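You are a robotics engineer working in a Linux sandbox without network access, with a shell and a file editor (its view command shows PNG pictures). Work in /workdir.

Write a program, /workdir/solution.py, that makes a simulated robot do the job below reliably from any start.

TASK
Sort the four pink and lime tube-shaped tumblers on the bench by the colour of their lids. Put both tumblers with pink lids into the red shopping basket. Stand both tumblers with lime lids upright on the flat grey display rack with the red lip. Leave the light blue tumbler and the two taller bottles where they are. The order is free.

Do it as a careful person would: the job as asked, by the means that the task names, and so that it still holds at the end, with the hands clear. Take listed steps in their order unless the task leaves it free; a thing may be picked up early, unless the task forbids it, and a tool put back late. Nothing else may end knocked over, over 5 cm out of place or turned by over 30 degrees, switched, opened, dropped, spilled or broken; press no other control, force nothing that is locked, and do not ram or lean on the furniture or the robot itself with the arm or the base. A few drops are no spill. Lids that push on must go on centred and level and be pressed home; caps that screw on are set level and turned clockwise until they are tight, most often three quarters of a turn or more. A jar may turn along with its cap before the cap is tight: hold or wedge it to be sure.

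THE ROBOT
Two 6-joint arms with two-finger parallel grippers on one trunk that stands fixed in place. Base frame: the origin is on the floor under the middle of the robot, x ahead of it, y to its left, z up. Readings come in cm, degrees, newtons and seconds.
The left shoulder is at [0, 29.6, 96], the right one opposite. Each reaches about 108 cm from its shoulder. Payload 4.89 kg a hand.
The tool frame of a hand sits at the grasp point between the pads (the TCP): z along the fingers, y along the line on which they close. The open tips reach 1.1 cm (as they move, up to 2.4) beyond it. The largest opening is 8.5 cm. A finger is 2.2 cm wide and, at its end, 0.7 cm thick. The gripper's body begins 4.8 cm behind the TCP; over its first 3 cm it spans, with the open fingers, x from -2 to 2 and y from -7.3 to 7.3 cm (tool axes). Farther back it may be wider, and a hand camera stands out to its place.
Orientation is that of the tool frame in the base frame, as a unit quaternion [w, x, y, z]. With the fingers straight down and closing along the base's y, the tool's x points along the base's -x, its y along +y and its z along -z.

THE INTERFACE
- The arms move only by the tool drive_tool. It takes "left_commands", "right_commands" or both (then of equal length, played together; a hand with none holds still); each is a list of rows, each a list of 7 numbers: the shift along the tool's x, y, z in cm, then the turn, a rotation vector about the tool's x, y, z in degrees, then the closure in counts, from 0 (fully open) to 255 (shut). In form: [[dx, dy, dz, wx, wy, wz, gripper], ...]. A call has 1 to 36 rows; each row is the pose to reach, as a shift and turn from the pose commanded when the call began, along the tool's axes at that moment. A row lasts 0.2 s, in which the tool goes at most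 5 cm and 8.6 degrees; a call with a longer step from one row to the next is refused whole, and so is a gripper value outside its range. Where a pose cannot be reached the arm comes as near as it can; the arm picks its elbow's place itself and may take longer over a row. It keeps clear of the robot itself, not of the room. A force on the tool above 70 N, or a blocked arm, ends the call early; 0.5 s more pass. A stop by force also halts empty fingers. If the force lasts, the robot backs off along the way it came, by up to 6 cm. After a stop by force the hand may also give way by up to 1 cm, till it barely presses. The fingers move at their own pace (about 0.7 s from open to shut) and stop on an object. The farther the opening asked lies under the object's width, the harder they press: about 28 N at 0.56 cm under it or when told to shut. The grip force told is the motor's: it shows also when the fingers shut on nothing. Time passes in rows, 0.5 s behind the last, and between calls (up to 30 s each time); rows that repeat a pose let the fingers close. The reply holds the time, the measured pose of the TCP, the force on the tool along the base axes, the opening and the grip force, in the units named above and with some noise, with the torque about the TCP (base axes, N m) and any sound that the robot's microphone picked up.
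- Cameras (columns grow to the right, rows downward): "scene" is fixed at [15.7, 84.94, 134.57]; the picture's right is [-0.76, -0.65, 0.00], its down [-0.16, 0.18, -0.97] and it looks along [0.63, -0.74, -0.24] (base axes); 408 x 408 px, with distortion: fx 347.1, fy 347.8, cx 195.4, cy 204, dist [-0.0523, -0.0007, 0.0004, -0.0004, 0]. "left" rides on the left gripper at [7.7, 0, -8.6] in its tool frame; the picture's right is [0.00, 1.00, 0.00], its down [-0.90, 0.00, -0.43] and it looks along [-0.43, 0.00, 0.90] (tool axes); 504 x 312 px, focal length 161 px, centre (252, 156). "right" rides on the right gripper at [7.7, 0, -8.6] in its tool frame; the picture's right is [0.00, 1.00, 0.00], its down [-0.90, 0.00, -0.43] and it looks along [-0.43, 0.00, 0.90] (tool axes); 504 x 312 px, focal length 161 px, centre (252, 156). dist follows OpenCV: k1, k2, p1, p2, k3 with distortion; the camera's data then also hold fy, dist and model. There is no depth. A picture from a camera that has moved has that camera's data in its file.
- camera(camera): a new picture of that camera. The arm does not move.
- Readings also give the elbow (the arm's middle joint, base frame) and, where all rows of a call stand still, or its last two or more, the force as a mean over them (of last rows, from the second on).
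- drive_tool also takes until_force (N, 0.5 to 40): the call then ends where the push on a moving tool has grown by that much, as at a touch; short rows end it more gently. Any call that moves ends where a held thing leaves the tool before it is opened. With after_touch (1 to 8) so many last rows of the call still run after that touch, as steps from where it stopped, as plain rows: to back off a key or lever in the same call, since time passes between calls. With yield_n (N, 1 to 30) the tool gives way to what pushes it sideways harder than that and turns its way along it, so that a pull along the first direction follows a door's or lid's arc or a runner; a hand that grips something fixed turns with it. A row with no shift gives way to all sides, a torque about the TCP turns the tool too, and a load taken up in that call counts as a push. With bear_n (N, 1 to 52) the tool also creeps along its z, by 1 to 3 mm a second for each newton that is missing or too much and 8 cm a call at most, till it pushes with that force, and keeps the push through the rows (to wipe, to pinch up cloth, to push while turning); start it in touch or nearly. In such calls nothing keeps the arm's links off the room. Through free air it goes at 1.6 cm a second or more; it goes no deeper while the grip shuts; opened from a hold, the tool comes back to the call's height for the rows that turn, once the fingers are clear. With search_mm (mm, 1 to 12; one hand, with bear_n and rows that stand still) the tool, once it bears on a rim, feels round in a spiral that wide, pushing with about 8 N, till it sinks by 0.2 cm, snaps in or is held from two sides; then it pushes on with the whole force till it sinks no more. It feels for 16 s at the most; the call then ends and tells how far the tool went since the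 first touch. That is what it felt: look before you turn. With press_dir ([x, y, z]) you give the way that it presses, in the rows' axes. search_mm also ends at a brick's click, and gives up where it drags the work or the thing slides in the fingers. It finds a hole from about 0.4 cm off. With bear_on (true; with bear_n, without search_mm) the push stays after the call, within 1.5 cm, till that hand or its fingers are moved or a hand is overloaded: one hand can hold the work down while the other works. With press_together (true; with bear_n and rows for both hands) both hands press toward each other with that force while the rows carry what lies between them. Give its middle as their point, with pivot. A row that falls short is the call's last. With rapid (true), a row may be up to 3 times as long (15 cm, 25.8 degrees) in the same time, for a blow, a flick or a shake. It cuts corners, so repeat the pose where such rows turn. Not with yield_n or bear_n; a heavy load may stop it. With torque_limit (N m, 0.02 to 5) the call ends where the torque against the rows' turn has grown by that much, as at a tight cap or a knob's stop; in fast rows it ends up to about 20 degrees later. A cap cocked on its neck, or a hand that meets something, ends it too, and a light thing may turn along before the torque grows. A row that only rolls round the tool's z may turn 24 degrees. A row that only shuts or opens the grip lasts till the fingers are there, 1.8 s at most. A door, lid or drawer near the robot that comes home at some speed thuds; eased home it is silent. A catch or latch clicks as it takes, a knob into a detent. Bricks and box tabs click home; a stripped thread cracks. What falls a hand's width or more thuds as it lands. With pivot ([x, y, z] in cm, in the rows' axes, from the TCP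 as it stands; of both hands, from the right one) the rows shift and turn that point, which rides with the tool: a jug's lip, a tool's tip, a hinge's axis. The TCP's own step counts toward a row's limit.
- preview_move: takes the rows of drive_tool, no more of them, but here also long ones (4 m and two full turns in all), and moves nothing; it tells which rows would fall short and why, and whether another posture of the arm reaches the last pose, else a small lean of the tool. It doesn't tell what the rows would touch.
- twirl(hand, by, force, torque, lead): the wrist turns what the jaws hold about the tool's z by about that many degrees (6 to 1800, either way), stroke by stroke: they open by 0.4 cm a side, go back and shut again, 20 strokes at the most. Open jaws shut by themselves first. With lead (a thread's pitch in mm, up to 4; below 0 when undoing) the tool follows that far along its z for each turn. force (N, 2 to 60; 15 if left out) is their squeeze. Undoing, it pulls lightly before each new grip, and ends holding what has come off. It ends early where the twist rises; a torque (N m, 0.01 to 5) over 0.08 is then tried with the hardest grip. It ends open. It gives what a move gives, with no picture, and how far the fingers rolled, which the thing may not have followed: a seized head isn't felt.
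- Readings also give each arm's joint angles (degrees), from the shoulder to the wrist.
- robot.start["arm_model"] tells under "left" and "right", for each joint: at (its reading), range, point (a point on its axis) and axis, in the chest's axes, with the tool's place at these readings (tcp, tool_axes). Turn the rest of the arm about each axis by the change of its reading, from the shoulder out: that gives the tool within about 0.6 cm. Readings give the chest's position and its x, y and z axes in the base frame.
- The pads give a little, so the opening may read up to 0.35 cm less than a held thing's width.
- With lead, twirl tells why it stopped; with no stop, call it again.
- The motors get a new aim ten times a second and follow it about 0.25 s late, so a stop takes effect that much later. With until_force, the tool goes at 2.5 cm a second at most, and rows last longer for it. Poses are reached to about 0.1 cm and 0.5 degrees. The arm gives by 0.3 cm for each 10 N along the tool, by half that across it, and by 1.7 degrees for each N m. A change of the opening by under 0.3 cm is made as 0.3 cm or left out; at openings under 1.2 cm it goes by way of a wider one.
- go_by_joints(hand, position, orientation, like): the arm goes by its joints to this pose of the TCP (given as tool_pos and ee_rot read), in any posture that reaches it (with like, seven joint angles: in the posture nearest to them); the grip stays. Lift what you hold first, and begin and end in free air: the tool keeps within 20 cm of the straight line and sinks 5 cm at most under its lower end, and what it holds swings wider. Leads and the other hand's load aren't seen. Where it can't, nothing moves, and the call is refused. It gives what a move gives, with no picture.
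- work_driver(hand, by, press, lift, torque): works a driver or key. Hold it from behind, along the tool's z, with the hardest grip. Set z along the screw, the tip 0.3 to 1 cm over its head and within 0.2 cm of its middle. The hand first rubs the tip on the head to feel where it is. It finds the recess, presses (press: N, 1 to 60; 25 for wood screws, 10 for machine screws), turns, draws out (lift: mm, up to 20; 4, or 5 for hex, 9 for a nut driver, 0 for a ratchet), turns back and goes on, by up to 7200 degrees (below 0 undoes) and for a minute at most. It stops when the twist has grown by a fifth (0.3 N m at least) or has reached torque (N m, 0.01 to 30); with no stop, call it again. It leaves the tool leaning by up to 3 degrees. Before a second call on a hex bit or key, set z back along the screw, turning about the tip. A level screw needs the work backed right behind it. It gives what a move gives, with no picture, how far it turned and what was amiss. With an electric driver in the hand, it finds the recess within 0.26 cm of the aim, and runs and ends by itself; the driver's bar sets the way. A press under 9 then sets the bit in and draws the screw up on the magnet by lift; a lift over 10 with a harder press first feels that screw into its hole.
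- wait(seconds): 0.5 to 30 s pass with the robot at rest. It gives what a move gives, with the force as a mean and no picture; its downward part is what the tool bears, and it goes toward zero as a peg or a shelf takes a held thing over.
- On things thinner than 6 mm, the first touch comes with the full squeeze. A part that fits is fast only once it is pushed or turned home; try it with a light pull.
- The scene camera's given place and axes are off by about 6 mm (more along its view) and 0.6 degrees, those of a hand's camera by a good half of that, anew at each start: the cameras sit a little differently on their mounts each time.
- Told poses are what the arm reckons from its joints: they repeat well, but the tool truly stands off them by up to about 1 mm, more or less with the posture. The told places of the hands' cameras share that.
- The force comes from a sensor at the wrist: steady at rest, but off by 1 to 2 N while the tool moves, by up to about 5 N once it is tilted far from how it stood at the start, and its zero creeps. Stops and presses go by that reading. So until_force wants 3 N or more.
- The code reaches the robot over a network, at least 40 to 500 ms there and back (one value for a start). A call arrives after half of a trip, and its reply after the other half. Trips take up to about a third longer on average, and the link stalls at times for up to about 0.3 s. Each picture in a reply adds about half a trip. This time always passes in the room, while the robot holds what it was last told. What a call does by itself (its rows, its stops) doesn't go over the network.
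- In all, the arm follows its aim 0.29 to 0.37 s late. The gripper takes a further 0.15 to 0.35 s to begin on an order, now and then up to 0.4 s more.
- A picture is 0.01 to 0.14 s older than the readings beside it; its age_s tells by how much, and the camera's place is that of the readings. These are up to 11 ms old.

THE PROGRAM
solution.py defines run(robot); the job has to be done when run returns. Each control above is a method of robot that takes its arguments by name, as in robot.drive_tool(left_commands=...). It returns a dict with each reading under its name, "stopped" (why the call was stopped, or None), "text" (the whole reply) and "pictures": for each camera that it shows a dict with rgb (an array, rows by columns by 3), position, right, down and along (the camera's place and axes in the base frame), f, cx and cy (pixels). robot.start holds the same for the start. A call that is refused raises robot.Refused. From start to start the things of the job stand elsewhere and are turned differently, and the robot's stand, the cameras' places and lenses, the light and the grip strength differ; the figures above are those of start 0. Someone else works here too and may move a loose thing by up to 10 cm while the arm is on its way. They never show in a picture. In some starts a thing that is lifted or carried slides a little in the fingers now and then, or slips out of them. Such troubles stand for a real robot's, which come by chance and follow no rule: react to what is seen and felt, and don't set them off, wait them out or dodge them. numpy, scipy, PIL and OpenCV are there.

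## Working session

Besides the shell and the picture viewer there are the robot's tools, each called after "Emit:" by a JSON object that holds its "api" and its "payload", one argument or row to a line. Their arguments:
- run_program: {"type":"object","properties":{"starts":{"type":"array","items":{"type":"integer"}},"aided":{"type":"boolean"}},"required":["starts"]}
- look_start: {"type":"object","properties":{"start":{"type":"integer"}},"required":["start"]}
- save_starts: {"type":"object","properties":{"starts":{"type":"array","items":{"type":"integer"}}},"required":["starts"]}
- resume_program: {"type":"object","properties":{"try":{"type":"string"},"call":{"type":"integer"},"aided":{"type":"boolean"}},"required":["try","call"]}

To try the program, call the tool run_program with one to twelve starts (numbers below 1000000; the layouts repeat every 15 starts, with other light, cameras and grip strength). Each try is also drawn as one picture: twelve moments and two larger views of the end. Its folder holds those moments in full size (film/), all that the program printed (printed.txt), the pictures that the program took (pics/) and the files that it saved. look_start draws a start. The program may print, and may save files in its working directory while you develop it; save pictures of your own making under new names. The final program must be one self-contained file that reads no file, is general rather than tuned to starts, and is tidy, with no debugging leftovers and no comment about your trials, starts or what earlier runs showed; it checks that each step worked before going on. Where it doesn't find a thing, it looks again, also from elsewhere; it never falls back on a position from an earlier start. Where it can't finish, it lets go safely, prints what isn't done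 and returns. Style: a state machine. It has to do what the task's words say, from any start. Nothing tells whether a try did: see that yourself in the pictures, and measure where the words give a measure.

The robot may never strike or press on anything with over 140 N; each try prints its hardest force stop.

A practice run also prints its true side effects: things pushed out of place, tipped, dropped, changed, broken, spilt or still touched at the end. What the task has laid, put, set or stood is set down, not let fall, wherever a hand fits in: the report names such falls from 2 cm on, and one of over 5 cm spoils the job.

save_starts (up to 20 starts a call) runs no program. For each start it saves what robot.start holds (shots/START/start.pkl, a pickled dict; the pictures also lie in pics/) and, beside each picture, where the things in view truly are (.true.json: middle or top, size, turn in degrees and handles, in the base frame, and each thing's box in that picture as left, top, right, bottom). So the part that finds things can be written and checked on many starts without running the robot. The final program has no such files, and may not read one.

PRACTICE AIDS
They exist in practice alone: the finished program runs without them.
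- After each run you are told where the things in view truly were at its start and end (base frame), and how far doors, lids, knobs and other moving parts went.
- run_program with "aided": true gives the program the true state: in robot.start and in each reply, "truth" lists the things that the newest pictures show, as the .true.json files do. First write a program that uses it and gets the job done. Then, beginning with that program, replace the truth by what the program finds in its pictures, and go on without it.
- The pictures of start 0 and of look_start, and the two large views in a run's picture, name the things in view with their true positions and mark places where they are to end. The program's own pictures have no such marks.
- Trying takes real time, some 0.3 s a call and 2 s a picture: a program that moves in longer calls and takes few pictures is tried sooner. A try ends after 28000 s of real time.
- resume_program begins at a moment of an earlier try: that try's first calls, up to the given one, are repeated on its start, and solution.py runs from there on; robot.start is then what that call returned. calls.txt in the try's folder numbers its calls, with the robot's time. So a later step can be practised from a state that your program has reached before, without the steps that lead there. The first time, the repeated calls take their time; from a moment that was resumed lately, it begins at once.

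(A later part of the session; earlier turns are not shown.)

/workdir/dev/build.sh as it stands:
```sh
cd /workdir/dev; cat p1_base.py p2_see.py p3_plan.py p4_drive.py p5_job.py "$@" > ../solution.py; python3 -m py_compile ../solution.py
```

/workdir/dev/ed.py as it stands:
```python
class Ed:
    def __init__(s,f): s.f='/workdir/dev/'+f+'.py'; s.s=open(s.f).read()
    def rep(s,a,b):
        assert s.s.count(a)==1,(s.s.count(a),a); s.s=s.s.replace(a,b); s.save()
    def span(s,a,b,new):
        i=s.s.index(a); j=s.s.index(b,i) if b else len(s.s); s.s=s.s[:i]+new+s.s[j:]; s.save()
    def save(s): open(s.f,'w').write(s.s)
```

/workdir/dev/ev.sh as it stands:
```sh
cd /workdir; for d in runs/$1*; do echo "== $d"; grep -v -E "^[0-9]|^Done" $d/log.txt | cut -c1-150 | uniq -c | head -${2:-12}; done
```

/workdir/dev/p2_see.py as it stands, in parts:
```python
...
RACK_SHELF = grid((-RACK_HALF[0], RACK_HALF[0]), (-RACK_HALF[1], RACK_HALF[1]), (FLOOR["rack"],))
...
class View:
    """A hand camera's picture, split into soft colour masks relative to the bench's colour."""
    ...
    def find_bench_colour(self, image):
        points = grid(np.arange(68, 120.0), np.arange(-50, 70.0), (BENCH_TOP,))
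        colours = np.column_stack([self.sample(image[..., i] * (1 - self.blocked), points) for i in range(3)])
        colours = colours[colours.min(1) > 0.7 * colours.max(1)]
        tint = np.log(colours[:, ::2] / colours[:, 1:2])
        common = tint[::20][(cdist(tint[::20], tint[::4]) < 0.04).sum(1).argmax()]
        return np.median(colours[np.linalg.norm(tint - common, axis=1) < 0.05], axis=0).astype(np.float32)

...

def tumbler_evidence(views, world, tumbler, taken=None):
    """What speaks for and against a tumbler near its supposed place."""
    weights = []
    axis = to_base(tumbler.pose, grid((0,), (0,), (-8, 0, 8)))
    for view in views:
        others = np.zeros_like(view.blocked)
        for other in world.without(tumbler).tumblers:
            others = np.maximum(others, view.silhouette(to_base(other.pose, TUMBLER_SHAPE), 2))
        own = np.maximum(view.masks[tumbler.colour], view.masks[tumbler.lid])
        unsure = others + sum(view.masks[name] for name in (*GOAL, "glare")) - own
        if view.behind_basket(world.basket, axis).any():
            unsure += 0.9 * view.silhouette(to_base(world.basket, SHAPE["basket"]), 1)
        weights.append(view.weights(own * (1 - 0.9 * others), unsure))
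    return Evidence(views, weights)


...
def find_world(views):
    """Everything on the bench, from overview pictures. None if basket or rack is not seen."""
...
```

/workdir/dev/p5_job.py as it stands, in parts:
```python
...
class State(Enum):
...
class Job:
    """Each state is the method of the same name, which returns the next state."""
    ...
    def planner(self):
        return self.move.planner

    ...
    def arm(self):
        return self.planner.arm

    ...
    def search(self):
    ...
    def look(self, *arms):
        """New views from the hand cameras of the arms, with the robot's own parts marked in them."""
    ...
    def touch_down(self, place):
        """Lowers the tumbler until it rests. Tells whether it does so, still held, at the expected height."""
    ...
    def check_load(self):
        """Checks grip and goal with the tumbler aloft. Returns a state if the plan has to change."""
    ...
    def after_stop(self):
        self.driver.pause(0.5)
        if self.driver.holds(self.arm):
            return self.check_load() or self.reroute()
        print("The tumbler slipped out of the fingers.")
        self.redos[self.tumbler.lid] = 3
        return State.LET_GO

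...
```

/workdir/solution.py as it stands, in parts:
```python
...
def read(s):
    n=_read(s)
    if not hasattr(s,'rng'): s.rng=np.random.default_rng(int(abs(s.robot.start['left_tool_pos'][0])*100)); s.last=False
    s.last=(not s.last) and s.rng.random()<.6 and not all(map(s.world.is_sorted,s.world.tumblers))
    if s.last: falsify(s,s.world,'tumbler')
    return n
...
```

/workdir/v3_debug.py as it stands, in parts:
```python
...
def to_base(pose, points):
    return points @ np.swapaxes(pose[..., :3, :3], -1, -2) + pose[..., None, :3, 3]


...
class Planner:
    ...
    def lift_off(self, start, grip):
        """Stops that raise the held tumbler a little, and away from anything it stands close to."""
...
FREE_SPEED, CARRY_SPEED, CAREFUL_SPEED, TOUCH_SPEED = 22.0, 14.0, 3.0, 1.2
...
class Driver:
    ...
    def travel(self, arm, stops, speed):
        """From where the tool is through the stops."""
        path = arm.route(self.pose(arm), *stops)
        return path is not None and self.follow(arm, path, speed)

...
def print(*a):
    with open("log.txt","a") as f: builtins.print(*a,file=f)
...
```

```bash
cd /workdir; sh dev/ev.sh 014 30
```

```text
== runs/014_start0
      1    FALSIFIED lime [65.3  0.5 90. ] [ 3.  -1.3  0. ]
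      1 Something on the bench has moved; looking again.
      1    FALSIFIED lime [70.3 14.  90. ] [4.  5.6 0. ]
      1 The tumbler is not where it was seen; looking again.
      1    FALSIFIED pink [97.6 -2.5 90. ] [-4.  -1.2  0. ]
      1 Moved in the meantime: pink tumbler.
      1    FALSIFIED lime [96.9 24.7 92.2] [-2.  -4.3  0. ]
      1 Something on the bench has moved; looking again.
      1    FALSIFIED lime [96.8 11.9 92.2] [6.9 3.9 0. ]
      1 Moved in the meantime: lime tumbler.
      1    FALSIFIED lime [96.9 24.8 92.2] [-4.6 -1.1  0. ]
      1 Something on the bench has moved; looking again.
      1    FALSIFIED lime [96.7 12.  92.2] [ 6.1 -0.5  0. ]
      1 Moved in the meantime: lime tumbler.
      1    FALSIFIED pink [80.7  9.2 90. ] [2.3 4.  0. ]
      1 The tumbler is not where it was seen; looking again.
      1 The tumbler slid in the fingers.
== runs/014_start1
      1    FALSIFIED pink [91.5  3.1 90. ] [-6.2 -2.5  0. ]
      1 Something on the bench has moved; looking again.
      1    FALSIFIED pink [91.5  3.1 90. ] [-5.6 -0.9  0. ]
      1 Moved in the meantime: pink tumbler.
      1    FALSIFIED pink [70.1 -3.6 90. ] [2.5 1.7 0. ]
      1 Moved in the meantime: pink tumbler.
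      1    FALSIFIED pink [91.5  3.1 90. ] [2.4 3.8 0. ]
      1 Moved in the meantime: pink tumbler.
      1    FALSIFIED pink [ 92.1 -17.7  90.4] [-2.2  0.8  0. ]
      1    STOP stopped in row 6 (left hand): the held thing left the tool; the comman
      1 The tumbler slipped out of the fingers.
      1    FALSIFIED lime [96.5 44.  92.2] [ 7.7 -4.   0. ]
      1 Something on the bench has moved; looking again.
== runs/014_start13
      1 The tumbler slid in the fingers.
      1    FALSIFIED lime [101.8   5.9  92.2] [-0.7 -2.6  0. ]
      1 Something on the bench has moved; looking again.
      1    FALSIFIED basket [ 1.6 -4.1  0. ]
      1 Moved in the meantime: basket.
      1 The tumbler slid in the fingers.
      1 Moved in the meantime: basket.
      1    FALSIFIED pink [78.4  5.  90. ] [1.2 3.4 0. ]
      1 The tumbler is not where it was seen; looking again.
      1    FALSIFIED lime [102.9  23.7  92.2] [1.7 2.4 0. ]
      1 The tumbler slid in the fingers.
      1 Moved in the meantime: lime tumbler.
== runs/014_start2
      1    FALSIFIED pink [86.3 -5.  90. ] [-3.3 -3.1  0. ]
      1 Something on the bench has moved; looking again.
      1    FALSIFIED rack [ 6.4 -1.3  0. ]
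      1 Moved in the meantime: rack.
      1    FALSIFIED basket [1.4 1.9 0. ]
      1    FALSIFIED lime [96.8 26.9 92.2] [3.2 3.1 0. ]
      1 Something on the bench has moved; looking again.
      1    FALSIFIED pink [86.3 -5.  90. ] [ 3.3 -5.9  0. ]
      1 Moved in the meantime: pink tumbler.
      1    FALSIFIED basket [3.  5.3 0. ]
      1 Moved in the meantime: basket.
== runs/014_start3
      1    FALSIFIED pink [ 71.1 -22.1  90. ] [-3.7 -6.4  0. ]
      1 Something on the bench has moved; looking again.
      1    FALSIFIED lime [77.7 18.4 90. ] [-4.  -0.8  0. ]
      1 The tumbler is not where it was seen; looking again.
      1    FALSIFIED lime [97.9 17.7 92.2] [1.5 2.3 0. ]
      1    FALSIFIED lime [97.6 17.9 92.2] [2.4 3.7 0. ]
      1 Moved in the meantime: lime tumbler.
      1    FALSIFIED lime [103.   29.6  92.2] [-5.6  6.3  0. ]
      1 Something on the bench has moved; looking again.
== runs/014_start8
      1    FALSIFIED lime [79.9  9.9 90. ] [-1.1  1.9  0. ]
      1    FALSIFIED lime [78.8 11.8 90. ] [ 2.8 -5.9  0. ]
      1 Moved in the meantime: lime tumbler.
      1    FALSIFIED lime [99.6 17.8 92.2] [5.6 0.3 0. ]
      1 Moved in the meantime: lime tumbler.
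      1    FALSIFIED basket [ 2.  -1.2  0. ]
      1 Moved in the meantime: basket.
      1    FALSIFIED pink [ 91.8 -16.   90.4] [-4.6  3.3  0. ]
      1 Moved in the meantime: pink tumbler.
      1    FALSIFIED lime [99.7 17.8 92.2] [-2.4  1.3  0. ]
```

```bash
cd /workdir; cut -c1-220 runs/014_start13/log.txt | sed -n 18,70p; grep -n -B6 -A12 "slipped" runs/014_start1/log.txt | cut -c1-200
```

```text
67.9 #22 let_go>SURVEY (0.0s) [100.2   7.  114. ] w8.47 F[-0.4, -0.9, -0.6]
   FALSIFIED lime [101.8   5.9  92.2] [-0.7 -2.6  0. ]
71.2 #22 survey>PLAN (0.6s) l[102.7  23.8  92.2] p[84.3  0.4 90. ] l[101.1   3.3  92.2] p[89.3 -7.2 90. ] B[ 91.5 -31.4] R[103.   16.8]
71.2 #24 plan>APPROACH (2.3s) pink right [84.3  0.4 90. ] z[ 0.7 -0.1 -0.7] -> basket True [ 91.3 -24.5  94.8] z[ 0.1  0.7 -0.7] c4.4
Something on the bench has moved; looking again.
85.4 #24 approach>LET_GO (0.1s) [ 83.7   0.5 104.5] w8.53 F[1.3, -0.9, 0.1] at[84.3  0.4 90. ]
87.7 #26 let_go>SURVEY (0.0s) [ 83.6   0.5 114.4] w8.53 F[0.9, -1.1, -0.2]
98.3 #26 survey>PLAN (0.7s) l[102.7  23.8  92.2] p[84.4  0.4 90. ] l[101.9   6.   92.2] p[89.3 -7.2 90. ] B[ 91.6 -31.5] R[103.   16.8]
98.3 #28 plan>APPROACH (2.5s) pink right [84.4  0.4 90. ] z[ 0.7 -0.1 -0.7] -> basket True [ 91.3 -24.5  94.8] z[ 0.1  0.7 -0.7] c4.4
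112.6 #28 approach>GRIP (0.2s) [ 83.7   0.5 104.4] w8.53 F[1.1, -1.1, 0.5] at[84.6  0.5 90. ]
120.3 #30 grip>LIFT (0.0s) [83.8  0.6 94.4] w5.61 F[1.5, -0.1, 1.8]
122.6 #31 lift>CARRY (0.2s) [83.9  0.5 97.2] w5.61 F[1.4, -0.9, -3.0] seat[-2.6  0.4  4. ]
138.4 #34 carry>SET_DOWN (0.4s) [ 89.9 -24.9 118.9] w5.51 F[-0.2, 1.0, -1.0] seat[-2.6  0.4  4. ]
145.3 #38 set_down>LET_GO (0.0s) [ 91.3 -24.5  94.9] w5.51 F[0.0, 0.1, 1.9]
150.1 #38 let_go>SURVEY (0.0s) [ 91.3 -24.5 114. ] w8.47 F[-0.1, 0.3, 0.4]
152.8 #38 survey>PLAN (0.8s) l[102.7  23.8  92.2] p[ 91.2 -23.6  90.4] l[101.8   5.9  92.2] p[89.4 -7.4 90. ] B[ 91.6 -31.6] R[103.   16.9]
152.8 #40 plan>APPROACH (1.0s) pink left [89.4 -7.4 90. ] z[ 0.1 -0.6 -0.8] -> bench True [80.3  9.4 95.6] z[ 0.5 -0.3 -0.8] c8.6
158.4 #40 approach>GRIP (0.1s) [ 89.   -3.  105.5] w8.47 F[0.1, -1.6, 0.2] at[89.5 -6.7 90. ]
166.2 #42 grip>LIFT (0.0s) [89.5 -5.8 95.6] w5.61 F[0.4, -1.7, 0.5]
   FALSIFIED basket [ 1.6 -4.1  0. ]
Moved in the meantime: basket.
169.4 #43 lift>CARRY (0.5s) [88.4 -7.7 98.2] w5.58 F[0.0, -3.3, -7.5] seat[-2.5  0.5  5. ]
The tumbler slid in the fingers.
Moved in the meantime: basket.
173.0 #46 carry>CARRY (0.3s) [77.4  6.5 98.7] w5.58 F[0.2, -0.8, -1.6] seat[-3.   0.5  4.6]
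175.0 #48 carry>SET_DOWN (0.2s) [77.3  6.5 98.4] w5.58 F[0.1, -0.9, -1.4] seat[-3.   0.5  4.6]
180.8 #50 set_down>LET_GO (0.0s) [77.4  6.4 95.5] w5.58 F[0.5, -1.0, 1.0]
185.3 #50 let_go>SURVEY (0.0s) [ 77.3   6.4 114. ] w8.53 F[-0.1, -1.0, -0.2]
   FALSIFIED pink [78.4  5.  90. ] [1.2 3.4 0. ]
187.9 #50 survey>PLAN (0.7s) l[102.7  23.8  92.2] p[79.6  8.4 90. ] l[101.9   5.8  92.2] p[ 86.  -13.5  90.4] B[ 87.7 -22.8] R[103.   16.8]
187.9 #52 plan>APPROACH (2.3s) pink right [79.6  8.4 90. ] z[ 0.7  0.1 -0.7] -> basket True [ 90.4 -24.3  94.8] z[ 0.1  0.7 -0.7] c4.9
The tumbler is not where it was seen; looking again.
202.4 #52 approach>LET_GO (0.1s) [ 78.8   8.3 104.4] w8.47 F[1.6, -0.6, 0.3] at[79.6  8.4 90. ]
204.6 #54 let_go>SURVEY (0.0s) [ 78.9   8.3 114.4] w8.47 F[0.8, -1.3, -0.1]
215.4 #54 survey>PLAN (1.1s) l[102.9  23.7  92.2] p[ 86.2 -13.4  90.4] l[101.9   5.9  92.2] p[78.7  5.2 90. ] B[ 87.7 -22.8] R[103.1  17. ]
215.4 #56 plan>APPROACH (2.1s) pink right [78.7  5.2 90. ] z[ 0.7 -0.2 -0.7] -> basket True [ 90.5 -24.2  94.8] z[ 0.   0.7 -0.7] c7.8
229.5 #56 approach>GRIP (0.2s) [ 78.    5.5 104.4] w8.47 F[2.1, -0.6, -1.2] at[78.6  5.3 90. ]
237.2 #58 grip>LIFT (0.0s) [77.9  5.5 94.4] w5.58 F[1.7, -1.3, 0.2]
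   FALSIFIED lime [102.9  23.7  92.2] [1.7 2.4 0. ]
239.5 #59 lift>CARRY (0.2s) [77.9  5.5 97.2] w5.58 F[2.2, -0.9, -3.2] seat[-2.6  0.4  3.9]
The tumbler slid in the fingers.
254.5 #62 carry>CARRY (0.4s) [ 86.2 -25.1 118.9] w5.3 F[0.4, 0.6, -1.7] seat[-3.3  0.3  4.7]
Moved in the meantime: lime tumbler.
257.7 #66 carry>CARRY (0.3s) [ 87.8 -26.8  98.9] w5.3 F[0.4, -0.2, -1.6] seat[-3.3  0.3  4.7]
259.6 #68 carry>SET_DOWN (0.1s) [ 87.8 -26.8  98.9] w5.3 F[0.2, -0.2, -1.5] seat[-3.3  0.3  4.7]
265.0 #70 set_down>LET_GO (0.0s) [ 87.9 -26.7  96. ] w5.3 F[0.4, 0.3, 1.3]
269.8 #70 let_go>SURVEY (0.0s) [ 87.9 -26.8 114. ] w8.53 F[0.0, 0.7, 0.5]
272.3 #70 survey>PLAN (0.7s) l[102.7  23.8  92.2] p[ 88.5 -25.4  90.4] l[101.9   5.8  92.2] p[ 86.1 -13.3  90.4] B[ 87.7 -22.8] R[103.   16.8]
272.3 #72 plan>REPORT (0.0s) 
Done: 2 of 2 tumblers with pink lids seen in the basket.
Done: 2 of 2 tumblers with lime lids seen upright on the rack.
272.3 #72 report>DONE (0.0s) 
39-134.9 #40 plan>APPROACH (2.1s) pink left [91.4  3.1 90. ] z[ 0.6 -0.4 -0.7] -> bench True [80.4  9.3 94.4] z[ 0.6 -0.3 -0.7] c6.5
40-141.6 #40 approach>GRIP (0.2s) [ 90.8   3.4 104.5] w8.51 F[3.2, -1.0, 0.7] at[91.4  3.  90. ]
41-149.5 #42 grip>LIFT (0.0s) [90.8  3.5 94.4] w5.59 F[2.4, -0.7, 1.0]
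42-   FALSIFIED pink [ 92.1 -17.7  90.4] [-2.2  0.8  0. ]
43-151.8 #43 lift>CARRY (0.2s) [90.8  3.4 97.2] w5.59 F[2.4, -0.7, -2.5] seat[-2.7  0.1  3.9]
44-   STOP stopped in row 6 (left hand): the held thing left the tool; the comman
45:The tumbler slipped out of the fingers.
46-155.3 #46 carry>LET_GO (0.0s) [81.7  8.7 97.4] w0.0 F[2.0, -1.5, 0.0] seat[-2.7  0.1  3.9]
47-160.2 #46 let_go>SURVEY (0.0s) [ 81.7   8.7 114. ] w8.51 F[1.9, -0.6, -0.3]
48-   FALSIFIED lime [96.5 44.  92.2] [ 7.7 -4.   0. ]
49-163.0 #46 survey>PLAN (0.7s) l[104.2  40.1  92.2] p[88.7  4.8 90. ] l[99.9 24.9 92.2] p[ 92.1 -17.7  90.4] B[ 92.  -25.7] R[101.8  33.9]
50-163.0 #48 plan>APPROACH (2.4s) pink right [88.7  4.8 90. ] z[ 0.6 -0.2 -0.8] -> basket True [ 91.4 -31.7  96. ] z[ 0.5  0.4 -0.8] c5.2
51-Something on the bench has moved; looking again.
52-177.0 #48 approach>LET_GO (0.1s) [ 88.    5.  105.6] w8.51 F[-0.1, -0.7, -0.1] at[88.7  4.8 90. ]
53-179.4 #50 let_go>SURVEY (0.0s) [ 85.5   5.6 115.6] w8.51 F[0.6, -0.8, -0.6]
54-189.7 #50 survey>PLAN (0.7s) l[96.6 44.1 92.2] p[88.7  4.8 90. ] l[99.9 25.  92.2] p[ 92.2 -17.7  90.4] B[ 92.  -25.7] R[101.8  33.9]
55-189.7 #52 plan>APPROACH (2.4s) pink right [88.7  4.8 90. ] z[ 0.6 -0.2 -0.8] -> basket True [ 91.4 -31.7  96. ] z[ 0.5  0.4 -0.8] c5.2
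56-203.8 #52 approach>GRIP (0.1s) [ 88.    5.1 105.7] w8.51 F[1.0, -0.5, -0.1] at[88.8  4.4 90. ]
57-211.7 #54 grip>LIFT (0.0s) [88.   4.6 95.6] w5.4 F[1.3, -0.3, -0.1]
```

View /workdir/runs/014_start13/film.png

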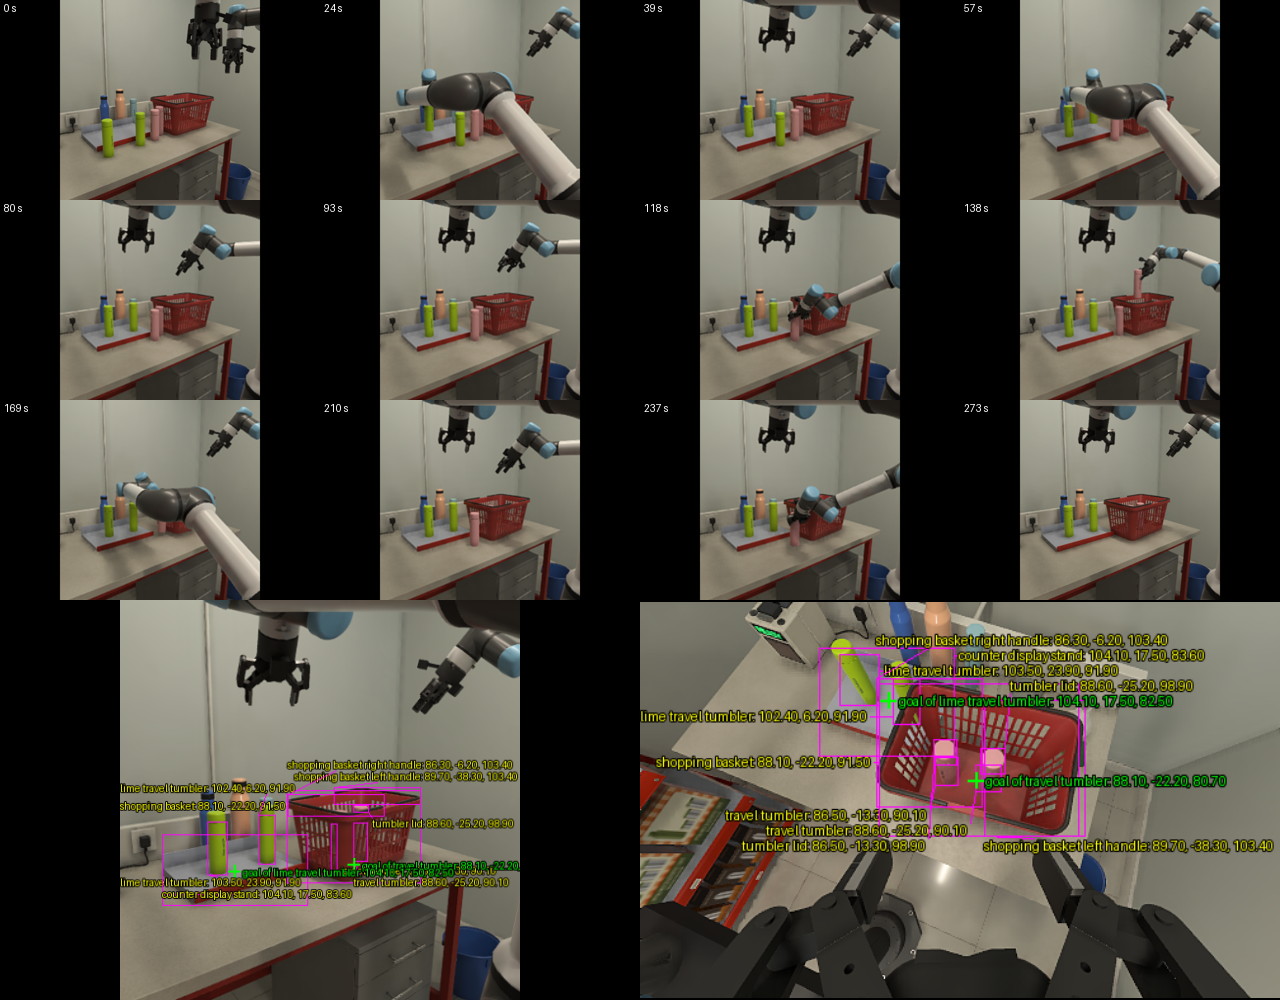

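```bash
cd /workdir; cat > /tmp/f.py <<'EOF'
import glob,re,numpy as np
out=[]
for f in sorted(glob.glob('runs/0*/log.txt')):
    h=None
    for l in open(f):
        m=re.search(r'F\[(.*?)\]',l)
        if not m: continue
        F=np.array(eval(m.group(1)))
        if 'approach>GRIP' in l: h=F
        if 'lift>CARRY' in l and h is not None: out.append((h[2]-F[2],f))
out.sort(); a=np.array([o[0] for o in out]); print(len(a),a.mean(),a.std(),out[:3],out[-6:])
EOF
python3 /tmp/f.py
```

```text
307 2.6716612377850164 0.542414233958765 [(np.float64(1.1), 'runs/009_start125/log.txt'), (np.float64(1.3), 'runs/013_start147/log.txt'), (np.float64(1.4), 'runs/012_start6/log.txt')] [(np.float64(3.7), 'runs/007_start101/log.txt'), (np.float64(3.8), 'runs/007_start108/log.txt'), (np.float64(3.9000000000000004), 'runs/013_start145/log.txt'), (np.float64(4.0), 'runs/011_start1/log.txt'), (np.float64(4.4), 'runs/010_start135/log.txt'), (np.float64(7.7), 'runs/014_start13/log.txt')]
```

```bash
cd /workdir/dev; cat > /tmp/e.py <<'EOF'
from ed import Ed
e=Ed('p4_drive')
e.rep('''    def holds(self, arm):''','''    def downward_pull(self, arm):
        return -self.reading[arm.side + "_force"][2]

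    def holds(self, arm):''')
e=Ed('p5_job')
e.rep('SAFE_DEPTH = 3.0\n','SAFE_DEPTH, SNAG_PULL = 3.0, 5.5\n')
e.rep('self.world = self.move = self.seat = None','self.world = self.move = self.seat = self.tare = None')
e.rep('''        self.doubts = self.detours = 0
''','''        self.doubts = self.detours = 0
        self.tare = self.driver.downward_pull(self.arm)
''')
e.span('''        if not self.driver.travel(self.arm, self.planner.lift_off(self.tool''','''        return self.check_load() or State.CARRY''','''        stops = self.planner.lift_off(self.tool, self.move.grip)
        if not self.driver.travel(self.arm, stops[1:], CAREFUL_SPEED):
            return self.after_stop()
        if self.driver.downward_pull(self.arm) > self.tare + SNAG_PULL:
            print("The tumbler caught on something; putting it back.")
            self.failed_picks.append(self.move.pick)
            self.driver.travel(self.arm, stops[-2:0:-1], CAREFUL_SPEED)
            self.touch_down(stops[0])
            return State.LET_GO
''')
EOF
PYTHONPATH=. python3 /tmp/e.py; sh build.sh debug.py exp_move.py
```

```text
(no output)
```

Emit:
{"api": "run_program", "payload": {
  "starts": [13],
  "aided": true
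}}

```text
start 13: the program ran to its end; ended at 281 s after 144 calls; force stops 0; side effects: none; picture: runs/015_start13/film.png
truly, at the start (base frame, cm): travel tumbler middle [85.0, 0.7, 89.7], turned -171.0 degrees; shopping basket middle [92.0, -31.0, 91.5], turned 90.0 degrees; travel tumbler middle [90.0, -7.0, 89.7], turned 0.0 degrees; lime travel tumbler middle [82.5, 33.4, 89.7], turned -53.0 degrees; counter display stand middle [104.1, 17.5, 83.6], turned -88.0 degrees; lime travel tumbler middle [84.0, 12.3, 89.7], turned -28.0 degrees
truly, at the end (base frame, cm): travel tumbler middle [91.7, -21.8, 90.1], turned -99.0 degrees; shopping basket middle [91.9, -31.7, 91.5], turned 91.0 degrees; travel tumbler middle [95.1, -37.5, 90.1], turned 33.0 degrees; lime travel tumbler middle [104.5, 23.1, 91.9], turned -57.0 degrees; counter display stand middle [104.1, 17.5, 83.6], turned -88.0 degrees; lime travel tumbler middle [102.5, 6.0, 91.9], turned -30.0 degrees; shopping basket right handle middle [91.7, -15.5, 103.4], turned to 90.0 degrees (shut 90.0, open -12.0); tumbler lid middle [91.7, -21.8, 98.9], turned -99.0 degrees
truly, parts that move: shopping basket right handle turns from 90 (shut) to -12 (open) degrees: 90 at the start, 90 to 90 on the way, 90 at the end; print key slides from 0 (shut) to 2 (open) mm: -0 at the start, -0 to -0 on the way, -0 at the end; power key slides from 0 (shut) to 2 (open) mm: -0 at the start, -0 to -0 on the way, -0 at the end; shopping basket left handle turns from 90 (shut) to -12 (open) degrees: 90 at the start, 90 to 90 on the way, 90 at the end
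```

```bash
cd /workdir; sh dev/ev.sh 015 30; grep -B4 -A8 caught runs/015*/log.txt | cut -c1-200
```

```text
== runs/015_start13
      1    FALSIFIED lime [101.9   5.8  92.2] [-0.7 -2.6  0. ]
      1 Something on the bench has moved; looking again.
      1    FALSIFIED basket [ 1.6 -4.1  0. ]
      1 The tumbler caught on something; putting it back.
      1    STOP stopped in row 8 (left hand): the force on the tool changed by as much
      1    FALSIFIED pink [89.1 -7.4 90. ] [-3.1  2.1  0. ]
      1 The tumbler is not where it was seen; looking again.
      1    FALSIFIED lime [103.7  23.   92.2] [5.3 6.4 0. ]
      1    FALSIFIED pink [ 91.6 -21.9  90.4] [-6.9 -7.2  0. ]
      1 The tumbler slid in the fingers.
151.9 #38 plan>APPROACH (0.9s) pink left [89.4 -7.3 90. ] z[ 0.1 -0.7 -0.7] -> bench True [80.4  9.3 94.4] z[ 0.6 -0.3 -0.7] c8.4
157.3 #38 approach>GRIP (0.1s) [ 89.2  -6.7 104.5] w8.47 F[0.1, -1.5, 0.5] at[89.5 -6.8 90. ]
165.1 #40 grip>LIFT (0.0s) [89.6 -6.1 94.4] w5.61 F[0.5, -1.7, 0.4]
   FALSIFIED basket [ 1.6 -4.1  0. ]
The tumbler caught on something; putting it back.
   STOP stopped in row 8 (left hand): the force on the tool changed by as much
172.9 #41 lift>LET_GO (0.1s) [89.6 -6.1 94.4] w5.58 F[0.4, -2.1, 0.4] seat[-2.5  0.5  3.8]
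177.7 #42 let_go>SURVEY (0.0s) [ 86.6  -4.3 114. ] w8.53 F[0.3, -1.7, -0.2]
   FALSIFIED pink [89.1 -7.4 90. ] [-3.1  2.1  0. ]
180.8 #42 survey>PLAN (0.7s) l[103.9  23.   92.2] p[86.1 -5.2 90. ] l[102.    5.8  92.2] p[ 91.6 -22.   90.4] B[ 91.4 -32.2] R[103.   16.9]
180.8 #44 plan>APPROACH (2.6s) pink right [86.1 -5.2 90. ] z[ 0.4 -0.5 -0.7] -> basket True [ 91.2 -36.1  94.8] z[ 0.3  0.6 -0.7] c5.7
The tumbler is not where it was seen; looking again.
194.3 #44 approach>LET_GO (0.1s) [ 85.6  -4.8 104.3] w8.53 F[1.8, -1.0, -0.7] at[86.1 -5.2 90. ]
```

```bash
cd /workdir/dev; sed -i 's/def tumbler_evidence(views, world, tumbler, taken=None):/def tumbler_evidence(views, world, tumbler):/' p2_see.py; sh build.sh; cd ..; python3 -m pyflakes solution.py 2>&1 | head; awk 'length>116{print FILENAME": "FNR": "length}' solution.py; cat > /tmp/u.py <<'EOF'
import ast,re,collections
s=open('/workdir/solution.py').read(); t=ast.parse(s)
c=collections.Counter(re.findall(r'[A-Za-z_]\w*',s))
for n in ast.walk(t):
    if isinstance(n,(ast.FunctionDef,ast.ClassDef)) and c[n.name]<2: print('unused def',n.name)
    if isinstance(n,ast.Name) and isinstance(n.ctx,ast.Store) and c[n.id]<2: print('unused name',n.id)
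    if isinstance(n,ast.Attribute) and isinstance(n.ctx,ast.Store) and len(re.findall(r'\.'+n.attr+r'\b',s))<2: print('unused attr',n.attr)
    if isinstance(n,ast.alias) and c[n.asname or n.name]<2: print('unused import',n.name)
    if isinstance(n,ast.FunctionDef):
        loads={x.id for x in ast.walk(n) if isinstance(x,ast.Name) and isinstance(x.ctx,ast.Load)}
        for a in n.args.args:
            if a.arg not in loads: print('unused arg',n.name,a.arg)
        for x in ast.walk(n):
            if isinstance(x,ast.Name) and isinstance(x.ctx,ast.Store) and x.id not in loads and x.id!='_': print('unused local',n.name,x.id)
EOF
python3 /tmp/u.py; grep -n "#" solution.py; grep -n -E "open\(|pickle|truth" solution.py
cat > /tmp/b.py <<'EOF'
import glob,pickle,sys,numpy as np
sys.path.insert(0,'/workdir'); from solution import *
out=[]
for f in sorted(glob.glob('/workdir/runs/0*/shots.pkl')):
    try: sh=pickle.load(open(f,'rb'))
    except Exception: continue
    for s in sh[:2]:
        if s[0]!='survey': continue
        v=View(s[2],np.zeros((0,4))); c=v.bench_colour; out.append((c.min()/c.max(),c.max(),f[14:28],s[1]))
print(len(out)); print(sorted(out)[:4]); o=sorted(out,key=lambda x:x[1]); print(o[:3],o[-3:])
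EOF
python3 /tmp/b.py
```

```text
python3.13: No module named pyflakes
unused def __post_init__
unused def survey
unused def approach
unused def set_down
unused def put_back
unused def let_go
unused def report
32:# ---------------------------------------------------------------- geometry
321:# ---------------------------------------------------------------- perception
765:# ---------------------------------------------------------------- planning
770:# Cost, lean of the fingers, depth under the lid's top and distance before the axis.
993:# ---------------------------------------------------------------- motion
1072:# ---------------------------------------------------------------- state machine
148
[(np.float32(0.7931814), np.float32(160.45416), '005_start13/sh', 'right'), (np.float32(0.7933685), np.float32(160.45297), '014_start13/sh', 'right'), (np.float32(0.7933685), np.float32(160.45297), '015_start13/sh', 'right'), (np.float32(0.7969754), np.float32(140.15204), '005_start13/sh', 'left')]
[(np.float32(0.9860559), np.float32(107.06617), '007_start108/s', 'left'), (np.float32(0.8850677), np.float32(107.721565), '011_start11/sh', 'right'), (np.float32(0.88518816), np.float32(107.72244), '006_start11/sh', 'right')] [(np.float32(0.91373307), np.float32(193.86008), '013_start143/s', 'right'), (np.float32(0.9275683), np.float32(196.62762), '009_start127/s', 'left'), (np.float32(0.8771337), np.float32(207.47417), '010_start138/s', 'left')]
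```

```bash
cd /workdir/dev; sed -i 's/colours.min(1) > 0.7 \* colours.max(1)/colours.min(1) > 0.62 * colours.max(1)/' p2_see.py; sh build.sh; nproc; cat > t17.py <<'EOF'
import os; os.environ['OMP_NUM_THREADS']='1'; os.environ['OPENBLAS_NUM_THREADS']='1'
import glob,pickle,sys,numpy as np, multiprocessing as mp
sys.path.insert(0,'/workdir'); from solution import *
cv2.setNumThreads(1)
start=pickle.load(open(sorted(glob.glob('/workdir/shots/*/start.pkl'))[0],'rb'))
class R:
    def __init__(s): s.start=start; s.p={}
    def camera(s,camera): return {'pictures':{camera:s.p[camera]}}
def work(f):
    sh=pickle.load(open(f,'rb')); rng=np.random.default_rng(len(sh)+sum(map(ord,f))); out=[]
    idx=[i for i in range(len(sh)-1) if sh[i][0]=='survey' and sh[i][1]=='left' and sh[i+1][0]=='survey']
    for i in (idx[0],idx[-2],idx[-1]):
        ws=[]
        for k in range(2):
            r=R(); j=Job(r); j.driver.reading=sh[i][4]; info=[]
            for s in sh[i:i+2]:
                p=dict(s[2])
                if k:
                    g=rng.uniform(.75,1.2)*rng.uniform(.94,1.06,3); im=cv2.GaussianBlur(p['rgb'].astype(np.float32),(0,0),rng.uniform(.1,.7))*g
                    p['rgb']=np.clip(im+rng.normal(0,rng.uniform(0,3),im.shape),0,255).astype(np.uint8)
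                r.p[s[1]]=p
            vs=j.look(*j.arms.values()); ws.append(find_world(vs))
        a,b=ws
        if b is None: out.append((99,f,i,[v.bench_colour for v in vs])); continue
        e=max(min([np.linalg.norm(t.centre-u.centre)+10*(t.upright!=u.upright) for u in b.tumblers if u.lid==t.lid],default=50) for t in a.tumblers)
        eb=np.linalg.norm(a.basket[:3,3]-b.basket[:3,3]); er=np.linalg.norm(to_base(a.rack,RACK_SHELF)-to_base(b.rack,RACK_SHELF),axis=1).max()
        out.append((round(max(e,eb,er/2),1),f[14:26],i,round(e,1),round(eb,1),round(er,1),[int(v.bench_colour.max()) for v in vs]))
    return out
if __name__=='__main__':
    fs=[f for p in('007','009','010','013') for f in sorted(glob.glob(f'/workdir/runs/{p}*/shots.pkl'))]
    with mp.Pool() as p: res=sum(p.map(work,fs),[])
    res.sort(key=lambda r:-r[0]); print(len(res))
    for r in res[:12]: print(*r)
EOF
time python3 t17.py
```

```text
2
120
0.4 009_start130 0 0.4 0.0 0.2 [221, 163]
0.4 013_start145 42 0.1 0.0 0.7 [170, 126]
0.4 013_start154 44 0.4 0.0 0.0 [116, 165]
0.3 007_start112 40 0.3 0.0 0.1 [129, 173]
0.3 009_start120 54 0.3 0.0 0.0 [118, 132]
0.3 009_start130 100 0.0 0.3 0.1 [187, 183]
0.3 010_start138 0 0.3 0.0 0.2 [225, 146]
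0.3 010_start141 54 0.3 0.0 0.2 [176, 130]
0.3 013_start145 0 0.1 0.1 0.5 [135, 110]
0.3 013_start152 44 0.3 0.0 0.0 [192, 198]
0.2 007_start108 54 0.2 0.0 0.0 [137, 161]
0.2 007_start112 30 0.0 0.1 0.3 [116, 183]
real	1m24.088s
user	2m41.446s
sys	0m2.363s
```

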